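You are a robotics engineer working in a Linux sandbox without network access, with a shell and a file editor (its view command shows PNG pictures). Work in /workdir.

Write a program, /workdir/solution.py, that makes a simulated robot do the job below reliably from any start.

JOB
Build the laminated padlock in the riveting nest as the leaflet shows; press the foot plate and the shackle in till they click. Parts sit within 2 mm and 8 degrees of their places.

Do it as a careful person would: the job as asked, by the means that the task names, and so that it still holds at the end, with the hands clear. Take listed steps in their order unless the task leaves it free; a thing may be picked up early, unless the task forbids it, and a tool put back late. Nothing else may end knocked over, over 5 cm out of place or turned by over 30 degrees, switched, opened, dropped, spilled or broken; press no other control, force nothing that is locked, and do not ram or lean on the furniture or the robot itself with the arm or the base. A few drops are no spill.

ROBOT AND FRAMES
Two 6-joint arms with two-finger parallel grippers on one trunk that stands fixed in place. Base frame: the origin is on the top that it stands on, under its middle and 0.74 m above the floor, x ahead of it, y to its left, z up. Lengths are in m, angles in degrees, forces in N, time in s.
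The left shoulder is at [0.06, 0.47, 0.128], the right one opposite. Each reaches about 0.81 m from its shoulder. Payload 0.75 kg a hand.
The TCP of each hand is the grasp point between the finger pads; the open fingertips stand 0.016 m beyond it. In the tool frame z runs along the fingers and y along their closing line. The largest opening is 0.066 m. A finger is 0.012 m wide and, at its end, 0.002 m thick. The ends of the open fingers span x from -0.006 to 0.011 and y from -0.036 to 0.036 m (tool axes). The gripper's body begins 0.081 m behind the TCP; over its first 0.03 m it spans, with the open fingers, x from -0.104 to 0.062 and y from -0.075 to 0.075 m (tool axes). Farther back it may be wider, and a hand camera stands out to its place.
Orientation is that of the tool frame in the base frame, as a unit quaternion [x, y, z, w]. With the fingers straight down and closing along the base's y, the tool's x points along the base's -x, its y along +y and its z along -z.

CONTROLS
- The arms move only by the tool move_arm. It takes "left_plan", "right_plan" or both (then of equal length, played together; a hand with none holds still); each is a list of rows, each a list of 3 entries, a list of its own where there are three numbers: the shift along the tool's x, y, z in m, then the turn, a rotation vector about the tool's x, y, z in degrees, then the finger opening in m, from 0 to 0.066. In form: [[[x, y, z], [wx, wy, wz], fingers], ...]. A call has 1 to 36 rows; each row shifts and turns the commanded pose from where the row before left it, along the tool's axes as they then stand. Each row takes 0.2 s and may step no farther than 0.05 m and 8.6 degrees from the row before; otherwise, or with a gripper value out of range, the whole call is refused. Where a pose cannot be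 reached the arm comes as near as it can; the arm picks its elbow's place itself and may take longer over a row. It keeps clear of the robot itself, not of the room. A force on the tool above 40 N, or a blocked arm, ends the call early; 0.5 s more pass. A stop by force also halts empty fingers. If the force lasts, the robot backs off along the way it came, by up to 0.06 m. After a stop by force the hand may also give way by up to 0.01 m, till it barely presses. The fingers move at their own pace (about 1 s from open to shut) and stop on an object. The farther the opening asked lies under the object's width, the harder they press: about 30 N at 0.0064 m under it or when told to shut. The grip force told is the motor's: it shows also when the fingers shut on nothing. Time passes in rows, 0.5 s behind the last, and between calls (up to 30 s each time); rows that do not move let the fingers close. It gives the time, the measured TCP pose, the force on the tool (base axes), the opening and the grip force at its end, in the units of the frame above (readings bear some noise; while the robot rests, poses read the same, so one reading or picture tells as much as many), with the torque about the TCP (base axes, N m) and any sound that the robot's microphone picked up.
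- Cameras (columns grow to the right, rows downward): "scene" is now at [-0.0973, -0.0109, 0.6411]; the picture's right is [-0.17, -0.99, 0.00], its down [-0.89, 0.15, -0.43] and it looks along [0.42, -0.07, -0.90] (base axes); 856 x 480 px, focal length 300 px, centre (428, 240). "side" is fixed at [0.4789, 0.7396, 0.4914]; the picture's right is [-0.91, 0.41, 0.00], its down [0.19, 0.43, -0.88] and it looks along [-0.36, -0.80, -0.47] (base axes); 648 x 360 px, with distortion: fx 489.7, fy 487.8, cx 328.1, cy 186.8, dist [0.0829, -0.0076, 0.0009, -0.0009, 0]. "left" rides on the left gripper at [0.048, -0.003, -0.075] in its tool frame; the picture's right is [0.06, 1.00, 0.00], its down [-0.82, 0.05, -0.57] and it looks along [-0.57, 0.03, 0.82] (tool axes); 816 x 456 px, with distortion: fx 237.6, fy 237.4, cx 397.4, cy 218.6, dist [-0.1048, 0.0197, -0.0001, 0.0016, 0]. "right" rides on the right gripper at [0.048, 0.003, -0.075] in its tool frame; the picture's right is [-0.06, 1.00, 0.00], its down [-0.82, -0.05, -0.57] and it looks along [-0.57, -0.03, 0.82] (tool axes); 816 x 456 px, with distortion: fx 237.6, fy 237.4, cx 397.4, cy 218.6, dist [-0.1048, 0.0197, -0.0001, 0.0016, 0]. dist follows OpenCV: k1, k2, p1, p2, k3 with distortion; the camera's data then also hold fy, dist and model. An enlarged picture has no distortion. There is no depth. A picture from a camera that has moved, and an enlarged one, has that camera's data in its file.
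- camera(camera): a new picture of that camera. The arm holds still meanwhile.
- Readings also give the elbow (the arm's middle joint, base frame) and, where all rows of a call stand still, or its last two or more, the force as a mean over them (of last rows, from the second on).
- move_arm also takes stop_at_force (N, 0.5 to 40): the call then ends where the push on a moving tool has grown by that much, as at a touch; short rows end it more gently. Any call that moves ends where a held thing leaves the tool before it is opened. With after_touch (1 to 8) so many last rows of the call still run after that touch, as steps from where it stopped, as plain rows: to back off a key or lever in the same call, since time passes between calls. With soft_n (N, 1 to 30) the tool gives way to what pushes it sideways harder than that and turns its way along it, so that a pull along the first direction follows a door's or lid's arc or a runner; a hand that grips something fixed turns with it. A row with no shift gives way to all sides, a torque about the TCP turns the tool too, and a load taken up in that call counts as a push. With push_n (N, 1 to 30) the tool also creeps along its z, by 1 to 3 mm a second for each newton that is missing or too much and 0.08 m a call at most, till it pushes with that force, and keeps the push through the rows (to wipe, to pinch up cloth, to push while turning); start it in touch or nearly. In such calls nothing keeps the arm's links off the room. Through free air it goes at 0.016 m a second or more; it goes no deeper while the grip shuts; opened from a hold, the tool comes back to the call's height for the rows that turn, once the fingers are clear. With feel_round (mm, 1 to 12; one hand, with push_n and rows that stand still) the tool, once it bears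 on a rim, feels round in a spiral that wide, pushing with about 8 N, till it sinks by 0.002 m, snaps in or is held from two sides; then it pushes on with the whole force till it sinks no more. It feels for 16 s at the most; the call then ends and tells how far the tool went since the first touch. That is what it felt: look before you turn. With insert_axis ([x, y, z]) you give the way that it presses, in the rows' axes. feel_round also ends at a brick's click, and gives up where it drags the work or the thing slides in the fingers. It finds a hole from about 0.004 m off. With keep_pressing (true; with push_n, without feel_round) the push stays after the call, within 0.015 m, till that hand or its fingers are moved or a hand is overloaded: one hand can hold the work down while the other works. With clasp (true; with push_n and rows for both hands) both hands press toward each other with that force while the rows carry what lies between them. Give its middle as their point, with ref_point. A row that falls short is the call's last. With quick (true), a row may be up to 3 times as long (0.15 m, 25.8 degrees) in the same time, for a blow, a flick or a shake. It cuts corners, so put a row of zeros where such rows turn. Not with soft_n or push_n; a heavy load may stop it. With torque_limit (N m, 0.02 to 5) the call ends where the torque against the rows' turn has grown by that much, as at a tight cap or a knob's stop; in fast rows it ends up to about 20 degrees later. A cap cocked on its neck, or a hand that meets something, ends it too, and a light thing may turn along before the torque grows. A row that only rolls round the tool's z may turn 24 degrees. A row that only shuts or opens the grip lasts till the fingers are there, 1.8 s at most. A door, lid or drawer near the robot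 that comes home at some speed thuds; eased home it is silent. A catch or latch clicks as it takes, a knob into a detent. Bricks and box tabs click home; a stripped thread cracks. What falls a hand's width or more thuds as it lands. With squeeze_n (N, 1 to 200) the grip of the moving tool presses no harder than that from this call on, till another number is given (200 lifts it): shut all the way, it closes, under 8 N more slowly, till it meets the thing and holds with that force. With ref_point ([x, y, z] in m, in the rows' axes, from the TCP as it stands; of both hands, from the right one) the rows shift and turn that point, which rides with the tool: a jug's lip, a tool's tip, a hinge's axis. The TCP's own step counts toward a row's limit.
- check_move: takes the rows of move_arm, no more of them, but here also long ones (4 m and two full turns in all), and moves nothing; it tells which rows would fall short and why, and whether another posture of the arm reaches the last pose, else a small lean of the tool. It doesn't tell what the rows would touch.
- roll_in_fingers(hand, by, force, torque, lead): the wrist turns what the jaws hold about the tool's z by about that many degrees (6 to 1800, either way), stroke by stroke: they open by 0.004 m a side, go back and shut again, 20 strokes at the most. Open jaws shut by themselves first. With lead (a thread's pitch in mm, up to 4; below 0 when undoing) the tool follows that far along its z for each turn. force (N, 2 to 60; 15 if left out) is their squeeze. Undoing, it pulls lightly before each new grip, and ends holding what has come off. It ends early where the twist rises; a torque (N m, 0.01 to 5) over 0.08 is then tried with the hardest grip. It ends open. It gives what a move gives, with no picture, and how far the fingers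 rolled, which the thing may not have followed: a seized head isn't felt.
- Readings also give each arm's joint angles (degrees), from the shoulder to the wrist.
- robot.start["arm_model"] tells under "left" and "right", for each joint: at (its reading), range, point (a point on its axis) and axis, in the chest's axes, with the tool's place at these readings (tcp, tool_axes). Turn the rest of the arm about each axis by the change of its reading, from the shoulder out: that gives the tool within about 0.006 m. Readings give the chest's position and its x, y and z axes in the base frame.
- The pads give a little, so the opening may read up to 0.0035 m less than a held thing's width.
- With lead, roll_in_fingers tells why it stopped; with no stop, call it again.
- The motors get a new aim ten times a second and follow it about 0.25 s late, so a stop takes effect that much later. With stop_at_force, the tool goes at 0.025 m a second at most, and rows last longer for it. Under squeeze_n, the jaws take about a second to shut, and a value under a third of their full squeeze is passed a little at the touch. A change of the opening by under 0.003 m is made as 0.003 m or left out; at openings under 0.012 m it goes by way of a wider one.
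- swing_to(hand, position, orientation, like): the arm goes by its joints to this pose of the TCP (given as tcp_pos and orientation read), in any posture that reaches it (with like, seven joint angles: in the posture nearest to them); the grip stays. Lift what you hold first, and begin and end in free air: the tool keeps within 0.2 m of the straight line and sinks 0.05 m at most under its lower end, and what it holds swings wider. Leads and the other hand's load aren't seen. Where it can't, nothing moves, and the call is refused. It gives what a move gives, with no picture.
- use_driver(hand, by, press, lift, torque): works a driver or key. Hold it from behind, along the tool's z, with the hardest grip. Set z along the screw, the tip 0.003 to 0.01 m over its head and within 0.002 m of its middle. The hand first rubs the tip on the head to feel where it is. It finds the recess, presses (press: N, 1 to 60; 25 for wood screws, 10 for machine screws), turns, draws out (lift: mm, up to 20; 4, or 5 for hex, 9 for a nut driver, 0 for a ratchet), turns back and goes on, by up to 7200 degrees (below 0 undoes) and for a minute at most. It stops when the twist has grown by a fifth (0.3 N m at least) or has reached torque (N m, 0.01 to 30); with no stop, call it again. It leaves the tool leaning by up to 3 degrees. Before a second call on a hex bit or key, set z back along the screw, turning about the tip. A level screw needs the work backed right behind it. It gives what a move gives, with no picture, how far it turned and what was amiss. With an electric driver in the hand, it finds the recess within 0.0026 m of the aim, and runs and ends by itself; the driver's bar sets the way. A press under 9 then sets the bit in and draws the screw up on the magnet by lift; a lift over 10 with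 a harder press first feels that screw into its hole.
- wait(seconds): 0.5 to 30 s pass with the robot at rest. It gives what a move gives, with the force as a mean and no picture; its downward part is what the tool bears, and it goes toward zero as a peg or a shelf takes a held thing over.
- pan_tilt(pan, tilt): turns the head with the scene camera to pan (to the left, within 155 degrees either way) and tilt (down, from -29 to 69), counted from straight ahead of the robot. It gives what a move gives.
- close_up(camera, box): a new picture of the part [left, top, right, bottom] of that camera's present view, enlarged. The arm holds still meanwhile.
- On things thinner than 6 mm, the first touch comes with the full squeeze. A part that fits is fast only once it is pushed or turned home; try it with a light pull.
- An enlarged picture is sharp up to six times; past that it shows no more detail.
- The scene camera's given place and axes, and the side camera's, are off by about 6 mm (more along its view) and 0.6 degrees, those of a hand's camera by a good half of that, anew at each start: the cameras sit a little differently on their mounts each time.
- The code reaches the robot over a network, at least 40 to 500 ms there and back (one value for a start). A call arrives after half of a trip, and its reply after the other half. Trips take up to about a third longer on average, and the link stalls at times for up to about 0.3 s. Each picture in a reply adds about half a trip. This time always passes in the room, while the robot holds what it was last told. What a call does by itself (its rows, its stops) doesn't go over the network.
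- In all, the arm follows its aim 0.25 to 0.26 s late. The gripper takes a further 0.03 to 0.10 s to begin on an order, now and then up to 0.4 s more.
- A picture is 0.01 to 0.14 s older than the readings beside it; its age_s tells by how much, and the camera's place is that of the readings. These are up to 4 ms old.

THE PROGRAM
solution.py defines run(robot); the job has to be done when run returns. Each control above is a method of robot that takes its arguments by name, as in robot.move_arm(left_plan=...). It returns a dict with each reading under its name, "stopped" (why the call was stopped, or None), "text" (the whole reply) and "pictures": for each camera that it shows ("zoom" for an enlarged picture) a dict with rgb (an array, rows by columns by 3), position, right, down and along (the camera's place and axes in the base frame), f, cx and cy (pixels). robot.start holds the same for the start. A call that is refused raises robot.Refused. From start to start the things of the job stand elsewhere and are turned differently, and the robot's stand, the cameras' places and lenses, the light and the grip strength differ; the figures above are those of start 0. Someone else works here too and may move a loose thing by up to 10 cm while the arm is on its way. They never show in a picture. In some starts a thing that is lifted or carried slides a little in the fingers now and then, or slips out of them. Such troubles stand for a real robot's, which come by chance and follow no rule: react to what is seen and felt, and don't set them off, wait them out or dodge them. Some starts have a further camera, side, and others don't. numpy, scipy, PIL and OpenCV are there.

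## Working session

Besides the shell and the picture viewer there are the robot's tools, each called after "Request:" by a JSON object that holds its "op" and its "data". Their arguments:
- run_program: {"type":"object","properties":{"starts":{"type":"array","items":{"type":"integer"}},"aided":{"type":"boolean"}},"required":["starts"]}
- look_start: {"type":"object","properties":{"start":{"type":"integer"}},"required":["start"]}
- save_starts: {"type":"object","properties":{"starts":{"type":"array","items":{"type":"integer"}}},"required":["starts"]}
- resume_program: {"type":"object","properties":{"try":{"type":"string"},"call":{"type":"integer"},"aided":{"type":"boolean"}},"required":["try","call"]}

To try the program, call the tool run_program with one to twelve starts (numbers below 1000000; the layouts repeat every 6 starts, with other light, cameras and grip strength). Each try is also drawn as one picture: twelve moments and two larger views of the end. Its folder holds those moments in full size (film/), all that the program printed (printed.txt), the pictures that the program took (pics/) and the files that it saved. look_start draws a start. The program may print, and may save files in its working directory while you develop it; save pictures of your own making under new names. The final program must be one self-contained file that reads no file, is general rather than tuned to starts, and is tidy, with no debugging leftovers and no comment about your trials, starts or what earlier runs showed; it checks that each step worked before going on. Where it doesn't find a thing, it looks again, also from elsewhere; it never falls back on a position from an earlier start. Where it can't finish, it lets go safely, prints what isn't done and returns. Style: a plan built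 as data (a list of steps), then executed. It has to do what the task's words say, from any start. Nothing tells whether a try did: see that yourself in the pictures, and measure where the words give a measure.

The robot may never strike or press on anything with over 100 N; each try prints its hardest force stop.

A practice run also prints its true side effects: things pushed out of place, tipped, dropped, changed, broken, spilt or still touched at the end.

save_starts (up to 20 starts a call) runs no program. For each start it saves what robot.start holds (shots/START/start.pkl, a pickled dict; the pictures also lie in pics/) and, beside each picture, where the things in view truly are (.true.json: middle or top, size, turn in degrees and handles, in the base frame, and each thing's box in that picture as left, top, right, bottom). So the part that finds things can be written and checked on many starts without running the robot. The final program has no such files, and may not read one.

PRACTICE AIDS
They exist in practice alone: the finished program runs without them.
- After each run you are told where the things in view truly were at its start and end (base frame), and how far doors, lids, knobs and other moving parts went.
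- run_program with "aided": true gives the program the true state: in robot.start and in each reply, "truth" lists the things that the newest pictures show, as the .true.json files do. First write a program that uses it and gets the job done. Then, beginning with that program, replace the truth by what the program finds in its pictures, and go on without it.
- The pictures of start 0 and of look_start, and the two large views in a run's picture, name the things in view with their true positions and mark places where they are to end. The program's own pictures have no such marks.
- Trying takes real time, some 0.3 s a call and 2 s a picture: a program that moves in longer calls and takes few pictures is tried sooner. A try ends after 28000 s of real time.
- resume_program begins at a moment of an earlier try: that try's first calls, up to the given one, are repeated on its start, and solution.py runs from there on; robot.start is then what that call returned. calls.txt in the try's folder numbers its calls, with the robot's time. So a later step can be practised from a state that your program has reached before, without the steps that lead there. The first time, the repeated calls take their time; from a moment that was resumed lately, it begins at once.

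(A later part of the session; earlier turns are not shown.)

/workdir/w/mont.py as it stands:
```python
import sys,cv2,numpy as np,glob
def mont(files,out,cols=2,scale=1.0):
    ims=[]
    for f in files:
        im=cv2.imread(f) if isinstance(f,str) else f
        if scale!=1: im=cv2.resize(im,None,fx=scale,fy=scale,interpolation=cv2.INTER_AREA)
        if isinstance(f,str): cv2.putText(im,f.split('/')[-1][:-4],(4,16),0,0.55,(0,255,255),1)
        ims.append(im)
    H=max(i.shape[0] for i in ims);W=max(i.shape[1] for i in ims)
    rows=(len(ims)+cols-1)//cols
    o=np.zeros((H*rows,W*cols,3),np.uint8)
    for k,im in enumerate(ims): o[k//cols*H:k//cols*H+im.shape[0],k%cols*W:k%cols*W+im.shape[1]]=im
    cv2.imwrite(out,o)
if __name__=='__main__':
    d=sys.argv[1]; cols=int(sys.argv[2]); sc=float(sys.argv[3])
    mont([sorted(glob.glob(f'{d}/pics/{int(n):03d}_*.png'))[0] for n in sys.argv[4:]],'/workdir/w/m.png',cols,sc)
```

```bash
cd /workdir && ls && cat mk.sh && wc -l src/* w/*.py && cat src/a_geom.py src/b_shapes.py
```

```text
mk.sh
pics
runs
shots
solution.py
src
start0
w
#!/bin/bash
# usage: mk.sh file...   (library + dev hooks + experiment)
cd /workdir; cat src/[a-e]_*.py w/dev.py "$@" > solution.py; python3 -c "import ast;ast.parse(open('solution.py').read())"
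   85 src/a_geom.py
  152 src/b_shapes.py
  141 src/c_vision.py
  189 src/d_arm.py
   19 w/a1.py
   17 w/a2.py
   18 w/a3.py
   17 w/a4.py
   23 w/a5.py
    8 w/a6.py
   10 w/a7.py
   35 w/a8.py
   10 w/a9.py
   31 w/dev.py
   55 w/devlib.py
   33 w/e1.py
   37 w/e10.py
   28 w/e11.py
   23 w/e12.py
   25 w/e2.py
   29 w/e3.py
   30 w/e4.py
   16 w/e5.py
   21 w/e6.py
   27 w/e7.py
   25 w/e8.py
   33 w/kin.py
   28 w/lib.py
   16 w/mont.py
   22 w/plot.py
   14 w/t1.py
   14 w/t2.py
    9 w/t3.py
   14 w/t4.py
   13 w/t5.py
   18 w/t6.py
   22 w/t7.py
   71 w/vis0.py
 1378 total
"""Builds the laminated padlock in the riveting nest.

Lengths are in mm and angles in degrees. A pose is a 4 x 4 matrix. A part's frame lies in
the middle of its underside, with z up and x along the lock. A hand's frame lies between
its fingertips, with z up the fingers, x toward its camera and y along the closing line.
"""
from dataclasses import dataclass

import cv2
import numpy as np
from scipy.spatial import ConvexHull
from scipy.spatial.transform import Rotation


# ---------------------------------------------------------------- geometry

def frame(place=(0, 0, 0), turn=(0, 0, 0)):
    """The pose with this place and this rotation vector."""
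    pose = np.eye(4)
    pose[:3, :3] = cv2.Rodrigues(np.radians(np.array(turn, float)))[0]
    pose[:3, 3] = place
    return pose


def upright(x=0.0, y=0.0, z=0.0, yaw=0.0):
    return frame((x, y, z), (0, 0, yaw))


def from_axes(axes, place):
    pose = frame(place)
    pose[:3, :3] = Rotation.from_matrix(axes).as_matrix()
    return pose


def inverse(pose):
    return np.linalg.inv(pose)


def carry(pose, points):
    return np.asarray(points, float) @ pose[:3, :3].T + pose[:3, 3]


def twist(pose):
    """Place and rotation vector of a pose, as six numbers."""
    return np.r_[pose[:3, 3], Rotation.from_matrix(pose[:3, :3]).as_rotvec(degrees=True)]


def gap(pose, goal):
    """Shift and turn from one pose to another, in the axes that both are given in."""
    return np.r_[goal[:3, 3] - pose[:3, 3], twist(goal @ inverse(pose))[3:]]


def yaw_of(pose):
    return np.degrees(np.arctan2(pose[1, 0], pose[0, 0]))


def tilt_of(pose):
    return np.degrees(np.arccos(np.clip(pose[2, 2], -1, 1)))


def wrap(angle, period=360):
    return (angle + period / 2) % period - period / 2


def unit(vectors):
    return vectors / (np.linalg.norm(vectors, axis=-1, keepdims=True) + 1e-12)


def corners(low, high):
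    return np.array([(x, y, z) for x in (low[0], high[0]) for y in (low[1], high[1])
                     for z in (low[2], high[2])], float)


def hidden(points, eye, solids):
    """Which points lie behind one of the convex solids (given by their corners)."""
    out = np.zeros(len(points), bool)
    for solid in solids:
        faces = ConvexHull(solid).equations
        rate = (eye - points) @ faces[:, :3].T + 1e-12
        cross = -(points @ faces[:, :3].T + faces[:, 3]) / rate
        enter = np.where(rate < 0, cross, 0).max(axis=1)
        out |= enter < np.where(rate > 0, cross, 1).min(axis=1)
    return out


# ---------------------------------------------------------------- what the things look like
# An edge sample is a row: point (3), direction (3), normal of the face that has to look at
# the camera (3), radius (1; not zero for the outline of a round bar along that direction).

def outline(a, b, r=0.0, x=0.0, y=0.0, step=1.0):
    """Points and directions round a rounded rectangle with half sides a and b."""
    arc = np.linspace(0, np.pi / 2, 16)
    ring = np.vstack([np.c_[x + sx * (a - r) + r * np.cos(arc + k * np.pi / 2),
                            y + sy * (b - r) + r * np.sin(arc + k * np.pi / 2)]
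                      for k, (sx, sy) in enumerate([(1, 1), (-1, 1), (-1, -1), (1, -1)])])
    legs = np.roll(ring, -1, axis=0) - ring
    run = np.r_[0, np.cumsum(np.linalg.norm(legs, axis=1))]
    count = 4 * max(3, round(run[-1] / step / 4))
    at = (np.arange(count) + 0.5) * run[-1] / count
    leg = np.searchsorted(run, at) - 1
    along = unit(legs[leg])
    return ring[leg] + along * (at - run[leg])[:, None], along


def depth_in(points, a, b, r=0.0, x=0.0, y=0.0):
    over = np.abs(points - (x, y)) - (a - r, b - r)
    return r - np.linalg.norm(np.maximum(over, 0), axis=1) - np.minimum(over.max(axis=1), 0)


def rim(z, *boxes, step=1.0, side=False):
    """The level edge round the union of rounded rectangles; with side, as a lower edge."""
    rows = []
    for box in boxes:
        points, along = outline(*box, step=step)
        free = np.all([depth_in(points, *other) < 0.01 for other in boxes], axis=0)
        flat = np.zeros(len(points))
        normal = np.c_[along[:, 1], -along[:, 0], flat] if side else np.c_[flat, flat, flat + 1]
        rows.append(np.c_[points, flat + z, along, flat, normal, flat][free])
    return np.vstack(rows)


def disc(r, x=0.0, y=0.0):
    return r, r, r, x, y


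def bar(path, r, normal=(0, 0, 0)):
    """Both outlines of a round bar; with a normal, of the quarter that faces that way."""
    along = unit(np.gradient(path, axis=0))
    return np.vstack([np.c_[path, along, np.tile(np.r_[normal, side * r], (len(path), 1))]
                      for side in (1, -1)])


def uprights(a, b, r, low, high, step=1.0, quarter=True):
    """Upright bars in the four corners of a rounded rectangle."""
    z = np.arange(low + step / 2, high, step)
    return np.vstack([bar(np.c_[0 * z + sx * (a - r), 0 * z + sy * (b - r), z], r,
                          quarter * unit(np.array([sx, sy, 0.0])))
                      for sx in (1, -1) for sy in (1, -1)])


@dataclass
class Shape:
    size: tuple         # length along the lock, width, height
    level: float        # height of its plainest face
    colour: str
    spots: list         # points that show its colour
    edges: np.ndarray

    def box(self, margin=0.0):
        a, b, h = self.size
        return corners((-a / 2 - margin, -b / 2 - margin, 0), (a / 2 + margin, b / 2 + margin, h))

    def seen_from(self, eye):
        """Points and directions of the edges that face an eye."""
        points, along, normal, radius = np.split(self.edges, [3, 6, 9], axis=1)
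        sight = unit(eye - points)
        across = unit(np.cross(along, sight))
        facing = np.where(radius[:, 0] == 0, (normal * sight).sum(axis=1) > 0.15,
                          (normal * across * np.sign(radius)).sum(axis=1)
                          >= 0.7 * np.linalg.norm(normal, axis=1))
        return (points + radius * across)[facing], along[facing]


def mirrored(*points):
    return [(sx * x, sy * y, z) for x, y, z in points for sx in (1, -1) for sy in (1, -1)]


BLANK = (32, 16, 8)
RIVETS = [(x, y) for x in (25, -25) for y in (10, -10)]
BORE = [disc(7.3), (2.5, 9.9)]
POCKETS = [(7, 5.2), (20, 3.9), (4.2, 7.2, 0, 10.4), (4.2, 7.2, 0, -10.4), disc(5.1, 20), disc(5.1, -20)]
LEG_HOLES = [disc(5.1, 20), disc(5.1, -20)]


def plate(colour, cutouts):
    return Shape((64, 32, 4), 4, colour, mirrored((8, 13, 4), (17, 11, 4), (28.5, 3, 4)), np.vstack(
        [rim(4, BLANK, step=1.5), rim(4, *cutouts), rim(4, *[disc(2.5, *at) for at in RIVETS])]))


def rivets(low):
    return np.vstack([rim(43, *[disc(1.1, *at) for at in RIVETS]),
                      uprights(27.2, 12.2, 2.2, low, 41, step=3, quarter=False)])


def bow():
    arc, leg = np.radians(np.arange(2, 180, 4)), np.arange(22, 48.5, 1.5)
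    return bar(np.vstack([np.c_[0 * leg + 20, 0 * leg, leg],
                          np.c_[20 * np.cos(arc), 0 * arc, 49 + 20 * np.sin(arc)],
                          np.c_[0 * leg - 20, 0 * leg, leg[::-1]]]), 4.75)


CORE = [disc(6.9), (2, 9.5)]
SHAPES = {
    "nest": Shape((120, 74, 16), 16, "dark", mirrored((20, 22.5, 16), (38.5, 10, 16)), np.vstack(
        [rim(16, (41, 25), step=2), rim(16, (36, 20), step=2),
         rim(14, *[disc(4.2, x, y) for x in (52, -52) for y in (27, -27)], step=2)])),
    "bumper": Shape((69, 37, 12), 12, "blue", mirrored((15, 4, 2), (20, 17.4, 12)), np.vstack(
        [rim(11.8, (34.3, 18.3, 10.3), step=1.5), rim(11.8, (32.4, 16.4, 8.4), step=1.5)])),
    "foot plate": Shape((64, 32, 43), 3, "grey", mirrored((4, 4, 3), (12, 10, 3), (18, 3, 3)),
                        np.vstack([rim(3, BLANK), rivets(6)])),
    "bore plate": plate("grey", BORE),
    "latch plate": plate("gold", POCKETS),
    "shackle plate": plate("dark", LEG_HOLES),
    "core": Shape((14, 19, 21), 16, "gold", mirrored((1, 4, 16), (4, 3, 16)), np.vstack(
        [rim(15.7, *CORE, step=0.6), rim(0.8, *CORE, step=0.6, side=True),
         uprights(2, 9.5, 0.05, 1, 15, step=0.8)])),
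    "cam": Shape((12, 10, 11), 11, "red", mirrored((2, 3.4, 11), (5, 1, 11)), np.vstack(
        [rim(10.9, (5.9, 4.9, 1.9), step=0.5), rim(11, (4, 1.75), step=0.5),
         rim(0.1, (5.9, 4.9, 1.9), step=0.5, side=True), uprights(6, 5, 2, 1, 10, step=0.6)])),
    "dog": Shape((8, 14, 11), 11, "orange", mirrored((2, 2, 11), (2, 5, 11)), np.vstack(
        [rim(10.8, (3.8, 6.8, 0.5), step=0.5), rim(0.2, (3.8, 6.8, 0.5), step=0.5, side=True),
         uprights(4, 7, 0.7, 1, 10, step=0.6)])),
    "shackle": Shape((50, 10, 74), 50, "any", [(0, 0, 74)], bow()),
}


def finger(opening, side, margin=0.0):
    """Corners of one finger in the hand's frame."""
    inner = opening / 2 - 0.15
    return np.array([(x + np.sign(x) * margin, side * (inner + y), z)
                     for z, xs, ys in ((-margin, (-5, 5), (-margin, 1.7 + margin)),
                                       (60, (-26.6, 16.4), (6 - margin, 28.7 + margin)))
                     for x in xs for y in ys])


def fingers(opening):
    """The edges of both fingers that their camera sees against the background."""
    rows = []
    for side in (1, -1):
        c = finger(opening, side)
        for start, end, share, count in ((c[0], c[2], 1, 14), (c[0], c[4], 0.45, 24), (c[3], c[7], 0.4, 24)):
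            points = start + np.linspace(0.1, 0.9, count)[:, None] * share * (end - start)
            rows.append(np.c_[points, np.tile(np.r_[unit(end - start), 0, 0, 1, 0], (count, 1))])
    spots = [(0, side * (opening / 2 + 3), 12) for side in (1, -1)]
    return Shape((24, opening + 20, 20), 0, "dark", spots, np.vstack(rows))
```

```bash
cd /workdir && cat src/c_vision.py src/d_arm.py w/dev.py w/lib.py
```

```text
# ---------------------------------------------------------------- finding a shape in a picture

HUES = {"blue": (218, 25), "red": (0, 10), "orange": (23, 10), "gold": (43, 11)}


def colour_match(rgb, colour):
    """How well pixels agree with a colour's name, from 0 to 1."""
    hue, strength, _ = cv2.split(cv2.cvtColor(rgb.astype(np.float32), cv2.COLOR_RGB2HSV))
    if colour in HUES:
        middle, spread = HUES[colour]
        return np.exp(-0.5 * (wrap(hue - middle) / spread) ** 4) * np.clip(4 * strength - 0.8, 0, 1)
    if colour == "any":
        return np.ones_like(hue)
    return np.clip(2 - 7 * strength, 0, 1)


@dataclass
class Match:
    pose: np.ndarray    # of the shape, in the camera's frame
    score: float        # share of its edges that are there


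class View:
    """An undistorted picture. Poses and solids are given in the camera's frame."""

    def __init__(self, picture):
        self.rgb = np.ascontiguousarray(picture["rgb"])
        self.focal, self.centre = picture["f"], np.array([picture["cx"], picture["cy"]], float)
        level = max(float(np.median(self.rgb)), 30.0)
        self.tone = cv2.GaussianBlur(np.sqrt(self.rgb.astype(np.float32) * (90 / level) + 6), (0, 0), 0.8)

    def pixels(self, points):
        return points[..., :2] / points[..., 2:] * self.focal + self.centre

    def inside(self, pixels):
        return np.all((pixels > 2) & (pixels < np.array(self.rgb.shape[1::-1]) - 3), axis=-1)

    @staticmethod
    def sample(image, pixels):
        return cv2.remap(image, pixels.astype(np.float32), None, cv2.INTER_LINEAR,
                         borderMode=cv2.BORDER_REPLICATE)

    def search(self, shape, guess, reach, yaws, cell, solids=(), count=1):
        """The best placings of a shape within reach of a guess, in the plane it stands on."""
        eye = inverse(guess)[:3, 3]

        def flatten(points):
            return (eye + (points - eye) * (shape.level - eye[2]) / (points[:, 2:] - eye[2]))[:, :2] / cell

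        stencils = []
        for yaw in yaws:
            turn = upright(yaw=yaw)
            points, along = shape.seen_from(carry(inverse(turn), eye))
            at, ahead = flatten(carry(turn, points)), flatten(carry(turn, points + 0.1 * along))
            normal = (unit(ahead - at) @ (1j, -1)) ** 2
            stencils.append((np.rint(at).astype(int), normal, np.rint(flatten(carry(turn, shape.spots))).astype(int)))
        pad = max(np.abs(np.vstack([at, spots])).max() for at, _, spots in stencils) + 1
        steps = int(np.ceil(reach / cell))
        x, y = np.meshgrid(*2 * [np.arange(-steps - pad, steps + pad + 1) * cell])
        plane = carry(guess, np.dstack([x, y, 0 * x + shape.level]))
        pixels = self.pixels(plane)
        blur = 0.4 * cell * self.focal / guess[2, 3]
        tone = self.sample(cv2.GaussianBlur(self.tone, (0, 0), blur) if blur > 0.8 else self.tone, pixels)
        slope = ((np.gradient(tone, axis=1) + 1j * np.gradient(tone, axis=0)) ** 2).sum(axis=2)
        shown = self.inside(pixels) & ~hidden(plane.reshape(-1, 3), np.zeros(3), solids).reshape(x.shape)
        slope *= shown / (np.abs(slope) + 0.06)
        field = cv2.GaussianBlur(np.dstack([slope.real, slope.imag]).astype(np.float32), (0, 0), 0.8)
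        tint = np.where(shown, colour_match(self.sample(self.rgb, pixels), shape.colour), 0.5)
        scores, side = [], 2 * steps + 1
        for at, normal, spots in stencils:
            stencil = np.zeros((2 * pad + 1, 2 * pad + 1, 2), np.float32)
            np.add.at(stencil, (at[:, 1] + pad, at[:, 0] + pad), np.c_[normal.real, normal.imag] / len(at))
            colour = np.mean([tint[v:v + side, u:u + side] for u, v in spots + pad], axis=0)
            scores.append(cv2.matchTemplate(field, stencil, cv2.TM_CCORR) * (0.4 + 0.6 * colour))
        scores, found = np.array(scores), []
        apart = int(min(shape.size[:2]) / 2 / cell)
        for _ in range(count):
            k, v, u = np.unravel_index(np.argmax(scores), scores.shape)
            place = upright((u - steps) * cell, (v - steps) * cell, 0, yaws[k])
            found.append(Match(guess @ place, float(scores[k, v, u])))
            scores[:, max(v - apart, 0):v + apart + 1, max(u - apart, 0):u + apart + 1] = 0
        return found

    def edge_offsets(self, pixels, normals, reach):
        """Distance along each normal to the likeliest edge, and how plain that edge is."""
        steps = np.arange(-reach - 1, reach + 2)
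        line = pixels[:, None] + normals[:, None] * steps[:, None]
        tone = sum(self.sample(self.tone, line + k * normals[:, None, ::-1] * (1, -1)) for k in (-2, 0, 2))
        slope = np.linalg.norm(tone[:, 2:] - tone[:, :-2], axis=2) / 6
        before, here, after = slope[:, :-2], slope[:, 1:-1], slope[:, 2:]
        peaks = np.sqrt(here) * (here > before) * (here >= after)
        best = np.argmax(peaks * np.exp(-0.5 * (steps[2:-2] / (0.6 * reach)) ** 2), axis=1)
        a, b, c, peak = (values[np.arange(len(best)), best] for values in (before, here, after, peaks))
        offset = steps[2:-2][best] + np.clip(0.5 * (a - c) / np.minimum(a - 2 * b + c, -1e-6), -0.5, 0.5)
        return offset, (peak > 0) * b ** 2 / (b ** 2 + 0.1 ** 2)

    def fit(self, shape, guess, spread, solids=(), tries=24):
        """The best fit of a shape's edges near a guess.

        spread tells how far the guess may be off: three lengths and three angles in its own frame.
        """
        dice, middle = np.random.default_rng(0), np.array([0, 0, shape.level])
        ray = unit(inverse(guess)[:3, 3] - middle)
        best = Match(guess, 0.0)
        for k in range(tries):
            chance = dice.normal(size=6) * spread * (0.7 if k else 0)
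            start = guess @ frame(middle + ray * chance[2] + np.r_[np.clip(chance[:2], -0.6, 0.6), 0], chance[3:])
            match = self.refine(shape, start @ frame(-middle), guess, spread, (2.5, 1.2, 0.7)[k % 3], solids)
            best = max(best, match, key=lambda found: found.score)
        return best

    def refine(self, shape, pose, guess, spread, slack, solids):
        """Draws a shape's edges onto those of the picture that lie within slack of them."""
        stiffness = np.diag(1 / np.array(spread, float) ** 2)
        scale = self.focal / pose[2, 3]
        for reach in np.rint(np.geomspace(max(slack * scale, 4), 3, 7)).astype(int):
            points, along = shape.seen_from(inverse(pose)[:3, 3])
            seen = carry(pose, points)
            keep = self.inside(self.pixels(seen)) & ~hidden(seen, np.zeros(3), solids)
            if keep.sum() < 16:
                return Match(guess, 0.0)
            points, along = points[keep], along[keep]
            pixels = self.pixels(seen[keep])
            normals = unit(self.pixels(carry(pose, points + 0.01 * along)) - pixels)[:, ::-1] * (1, -1)
            offset, plain = self.edge_offsets(pixels, normals, reach)
            targets = pixels + normals * offset[:, None]
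            for _ in range(3):
                seen = carry(pose, points)
                miss = ((targets - self.pixels(seen)) * normals).sum(axis=1)
                pull = np.c_[normals, -(normals * seen[:, :2]).sum(axis=1) / seen[:, 2]]
                pull = (pull * self.focal / seen[:, 2:]) @ pose[:3, :3]
                jacobian = np.c_[pull, np.radians(np.cross(points, pull))]
                noise = max(reach / 3, 0.1 * scale)
                weight = plain / (1 + (miss / noise) ** 2) ** 2 / (3 * noise) ** 2
                step = np.linalg.solve(jacobian.T @ (jacobian * weight[:, None]) + stiffness,
                                       jacobian.T @ (weight * miss) - stiffness @ twist(inverse(guess) @ pose))
                pose = pose @ frame(step[:3], step[3:])
        strain = np.sum((twist(inverse(guess) @ pose) / spread) ** 2)
        return Match(pose, float(np.mean(plain * np.exp(-(miss / max(1.3, 0.25 * scale)) ** 2)) - 0.003 * strain))


# ---------------------------------------------------------------- the robot

HAND = frame((2.5, 0, 16), (180, 0, 0))     # the hand's frame in the tool's
WIDE = 66.0


class Link:
    """The robot with its latest readings."""

    def __init__(self, robot):
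        self.robot, self.state, self.clicks = robot, dict(robot.start), 0

    def call(self, control, **arguments):
        reply = getattr(self.robot, control)(**arguments)
        self.state.update(reply)
        self.clicks += "click" in reply["text"]
        return reply

    def close_up(self, camera, lens, points):
        """An enlarged picture that takes in these points of the camera's frame."""
        matrix = np.array([[lens["f"], 0, lens["cx"]], [0, lens.get("fy", lens["f"]), lens["cy"]], [0, 0, 1]])
        bent = np.array(lens.get("dist", np.zeros(5)), float)
        pixels = cv2.projectPoints(points, np.zeros(3), np.zeros(3), matrix, bent)[0][:, 0]
        size = np.array(lens["rgb"].shape[1::-1], float) - 1
        half = size / 2 * np.clip((np.ptp(pixels, axis=0) / size).max(), 1 / 6, 0.95)
        middle = np.clip((pixels.min(axis=0) + pixels.max(axis=0)) / 2, half, size - half)
        box = np.maximum(np.r_[middle - half, middle + half], 0).tolist()
        return self.call("close_up", camera=camera, box=box)["pictures"]["zoom"]


def camera_pose(picture):
    return from_axes(np.c_[picture["right"], picture["down"], picture["along"]],
                     1000 * np.array(picture["position"]))


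class Chain:
    """Where an arm's six joints put its hand."""
    JOINTS = [0, 1, 3, 4, 5, 6]

    def __init__(self, model, chest):
        self.home = np.array(model["at"])[self.JOINTS]
        self.points = 1000 * (np.array(model["point"])[self.JOINTS] + chest)
        self.axes = unit(np.array(model["axis"])[self.JOINTS])
        self.hand = from_axes(np.array(model["tool_axes"]).T, 1000 * (np.array(model["tcp"]) + chest)) @ HAND

    def pose_and_rates(self, angles):
        pose, axes, points = np.eye(4), [], []
        for axis, point, turn in zip(self.axes, self.points, angles - self.home):
            axes.append(pose[:3, :3] @ axis)
            points.append(carry(pose, point))
            joint = frame(turn=axis * turn)
            joint[:3, 3] = point - joint[:3, :3] @ point
            pose = pose @ joint
        pose = pose @ self.hand
        return pose, np.c_[np.radians(np.cross(axes, pose[:3, 3] - points)), axes].T

    def pose(self, angles):
        return self.pose_and_rates(angles)[0]

    def solve(self, goal, angles):
        for _ in range(40):
            pose, rates = self.pose_and_rates(angles)
            step = np.linalg.solve(rates.T @ rates + 1e-4 * np.eye(6), rates.T @ gap(pose, goal))
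            angles = angles + step / max(1, np.abs(step).max() / 20)
            if np.abs(step).max() < 1e-4:
                break
        return angles

    def polar(self, pose):
        """Bearing, distance and height of a pose, seen from the shoulder."""
        x, y = pose[:2, 3] - self.points[0, :2]
        return np.array([np.degrees(np.arctan2(y, x)), np.hypot(x, y), pose[2, 3]])


class Arm:
    """One arm with its camera.

    Its joints sag, and stick till their aim is some way ahead of them. The arm keeps track of
    both, and of what its joint readings are off by, so that moves are given as true poses.
    """
    STILL = np.array([0.02, 0.04, 0.04, 0.1, 0.05, 0.15])    # smaller joint moves are left out

    def __init__(self, link, name):
        self.link, self.name = link, name
        self.chain = Chain(link.state["arm_model"][name], np.array(link.state["chest position"]))
        self.lens = link.state["pictures"][name]
        self.mount = inverse(self.reading()) @ camera_pose(self.lens)
        self.offset = np.zeros(6)
        self.opening = WIDE
        self.lead = np.zeros(6)
        self.aim = self.angles() - self.give(self.angles())[0]

    def reading(self):
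        state = self.link.state
        return from_axes(Rotation.from_quat(state[self.name + "_orientation"]).as_matrix(),
                         1000 * np.array(state[self.name + "_tcp_pos"])) @ HAND

    def angles(self):
        return self.chain.solve(self.reading(), np.array(self.link.state[self.name + "_joint angles"])[Chain.JOINTS])

    def pose(self):
        return self.chain.pose(self.angles() + self.offset)

    def width(self):
        return 1000 * self.link.state[self.name + "_opening"]

    def give(self, angles):
        """How far each joint sags, and how far its aim has to be ahead before it moves."""
        load = -self.chain.pose_and_rates(angles)[1][2]
        sag = load * (0, 0.125, 0.09, 0, 0, 0)
        return sag, np.array([0.17, 0.05, 0.05, 0.12, 0.15, 0.2]) + 0.6 * np.abs(sag)

    def solve(self, goal):
        bearing = self.chain.polar(goal)[0]
        waist, roll = np.sign(self.chain.axes[[0, 5], 2]) * (bearing, wrap(yaw_of(goal) - bearing - 180))
        return self.chain.solve(goal, np.array([waist, 10, 100, 0, 70, roll]))

    def route(self, goal, pace):
        """Joint readings on the way to a goal: round the shoulder, easing in and out."""
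        start, end = self.angles() + self.offset, self.solve(goal)
        here = self.chain.pose(start)
        polar = np.array([self.chain.polar(here), self.chain.polar(goal)])
        length = max(np.linalg.norm(gap(here, goal)[:3]), np.radians(np.ptp(polar[:, 0])) * polar[:, 1].max())
        count = int(1.5 * max(length / pace, np.linalg.norm(gap(here, goal)[3:]) / 7, np.abs(end - start).max() / 9)) + 1
        way = []
        for share in np.linspace(0, 1, count + 1):
            share = share * share * (3 - 2 * share)
            angles = start + share * (end - start)
            bearing, distance, height = polar[0] + share * (polar[1] - polar[0])
            pose = self.chain.pose(angles)
            pose[:3, 3] = self.chain.points[0] * (1, 1, 0) + carry(upright(yaw=bearing), (distance, 0, height))
            way.append(self.chain.solve(pose, angles) - self.offset)
        return np.array(way)

    def play(self, aims, **options):
        """Sends joint aims as rows. Tells why the robot stopped, if it did."""
        tool, rows = self.chain.pose(self.aim) @ inverse(HAND), []
        for aim in aims:
            goal = self.chain.pose(aim) @ inverse(HAND)
            whole = twist(inverse(tool) @ goal)
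            count = int(max(np.linalg.norm(whole[:3]) / 48, np.linalg.norm(whole[3:]) / 8.4)) + 1
            for left in range(count, 0, -1):
                step = twist(inverse(tool) @ goal) / left
                rows.append([(step[:3] / 1000).tolist(), step[3:].tolist(), self.opening / 1000])
                tool = tool @ frame(step[:3], step[3:])
        self.aim = aims[-1]
        for first in range(0, len(rows), 36):
            stopped = self.link.call("move_arm", **{self.name + "_plan": rows[first:first + 36]}, **options)["stopped"]
            if stopped:
                return stopped
        return None

    def move(self, goal, pace=40):
        """Moves through free air to a pose."""
        way = self.route(goal, pace)
        heading = np.sign(np.diff(way, axis=0)) * (np.ptp(way, axis=0) > self.STILL)
        aims = []
        for angles, sense in zip(way, np.vstack([heading[:1], heading])):
            sag, slack = self.give(angles)
            aims.append(angles - sag + self.lead + sense * slack)
        stopped = self.play(aims)
        angles = self.angles()
        if stopped:
            self.aim = angles - self.give(angles)[0] + self.lead
        else:
            self.lead += (way[-1] - angles) * np.abs(heading[-1]) * np.clip(0.5 + np.ptp(way, axis=0) / 10, 0, 0.9)
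        return stopped

    def settle(self, goal, within=(1, 1, 1), tries=6, pace=40):
        """Moves to a pose, and corrects till it is within these distances along the hand's axes."""
        for _ in range(tries):
            if self.move(goal, pace):
                return False
            miss = np.abs(twist(inverse(goal) @ self.pose()))
            if np.all(miss[:3] < within) and miss[3:].max() < 0.7:
                return True
        return False

    def grip(self, opening, **options):
        self.opening = float(np.clip(opening, 0, WIDE))
        self.play([self.aim], **options)

    def look(self, points):
        """A close-up of points given in the base frame, and the pose of the camera."""
        camera = self.pose() @ self.mount
        view = View(self.link.close_up(self.name, self.lens, carry(inverse(camera), points)))
        return view, self.pose() @ self.mount


# ---- development hooks
import pickle, time
LOG=[]
np.set_printoptions(precision=2,suppress=True,linewidth=200)
_call=Link.call
NP=[0]
def call(self,control,**kw):
    r=_call(self,control,**kw)
    if r['pictures']: NP[0]+=1
    LOG.append(dict(t='call',control=control,kw={k:v for k,v in kw.items() if not k.endswith('_plan')},npic=NP[0],r={k:v for k,v in r.items() if k not in('pictures','text') and (k!='truth' or r['pictures'])},text=r['text'] if r['stopped'] or 'sound' in r['text'] or len(kw)>1 and control=='move_arm' else None))
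    if r['stopped']: print('STOPPED',ncalls(),r['stopped'])
    return r
Link.call=call
def ncalls(): return sum(l['t']=='call' for l in LOG)
_move=Arm.move
def move(self,goal,*a,**kw):
    q0=self.angles();lead=self.lead.copy()
    r=_move(self,goal,*a,**kw)
    LOG.append(dict(t='move',arm=self.name,q0=q0,goal=self.solve(goal)-self.offset,q=self.angles(),aim=self.aim.copy(),lead=lead,miss=twist(inverse(goal)@self.pose()),stopped=r,n=ncalls()))
    return r
Arm.move=move
def note(t,**kw): LOG.append(dict(t=t,npic=NP[0],n=ncalls(),**kw))
def save(robot): pickle.dump(dict(log=LOG,start={k:v for k,v in robot.start.items() if k!='pictures'},lens={c:{k:v for k,v in p.items() if k!='rgb'} for c,p in robot.start['pictures'].items()}),open('log.pkl','wb'))
def truth_parts(things):
    out=[]
    for t in things:
        k=t['name'].replace('padlock ','').replace('riveted ','').replace('locking ','')
        if k in SHAPES:
            c=np.array(t['centre'])*1000
            out.append((k,upright(c[0],c[1],t['foot_top_z'][0]*1000,t['yaw'])))
    return out
import sys,glob,json,pickle,os
sys.path.insert(0,'/workdir/w')
from mont import mont
from plot import plot
for f in sorted(glob.glob('/workdir/src/[a-e]_*.py')): exec(compile(open(f).read(),f,'exec'))
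np.set_printoptions(precision=2,suppress=True,linewidth=200)
def loadpic(f):
    d=json.load(open(f[:-4]+'.json'));d['rgb']=cv2.imread(f)[:,:,::-1].copy();v=View(d)
    v.cam=from_axes(np.c_[d['right'],d['down'],d['along']],np.array(d['position'])*1000);v.file=f
    return v
def load(run,n): return loadpic(sorted(glob.glob(f'{run}/pics/{n:03d}_*.png'))[0])
def draw(v,shape,pose,im=None,col=(0,0,255),solids=(),up=1):
    if im is None: im=cv2.resize(v.rgb[:,:,::-1].copy(),None,fx=up,fy=up,interpolation=cv2.INTER_CUBIC)
    P=carry(pose,shape.seen_from(inverse(pose)[:3,3])[0]);P=P[~hidden(P,np.zeros(3),solids)]
    for u in (v.pixels(P)+.5)*up-.5: cv2.circle(im,(int(round(u[0]*16)),int(round(u[1]*16))),14,col,-1,cv2.LINE_AA,4)
    return im
def crop(v,im,shape,pose,size=400,up=1):
    u=v.pixels(carry(pose,shape.box(2)))*up;c=(u.min(0)+u.max(0))/2;h=(u.max(0)-u.min(0)).max()/2
    M=np.array([[size/2/h,0,size/2-c[0]*size/2/h],[0,size/2/h,size/2-c[1]*size/2/h]])
    return cv2.warpAffine(im,M,(size,size),flags=cv2.INTER_AREA if h>size/2 else cv2.INTER_LINEAR)
def label(im,t):
    cv2.putText(im,t,(4,16),0,0.5,(0,255,255),1);return im
def getlog(run):
    d=pickle.load(open(run+'/log.pkl','rb'));d['files']=[f for f in sorted(glob.glob(run+'/pics/*.png'),key=lambda f:int(f.split('/')[-1].split('_')[0])) if '/000_' not in f]
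    class R: start=dict(d['start'],pictures={c:dict(p,rgb=np.zeros((456,816,3))) for c,p in d['lens'].items()})
    d['link']=Link(R);d['arms']={h:Arm(d['link'],h) for h in('left','right')}
    return d
def picof(d,l): return loadpic(d['files'][l['npic']-1])
```

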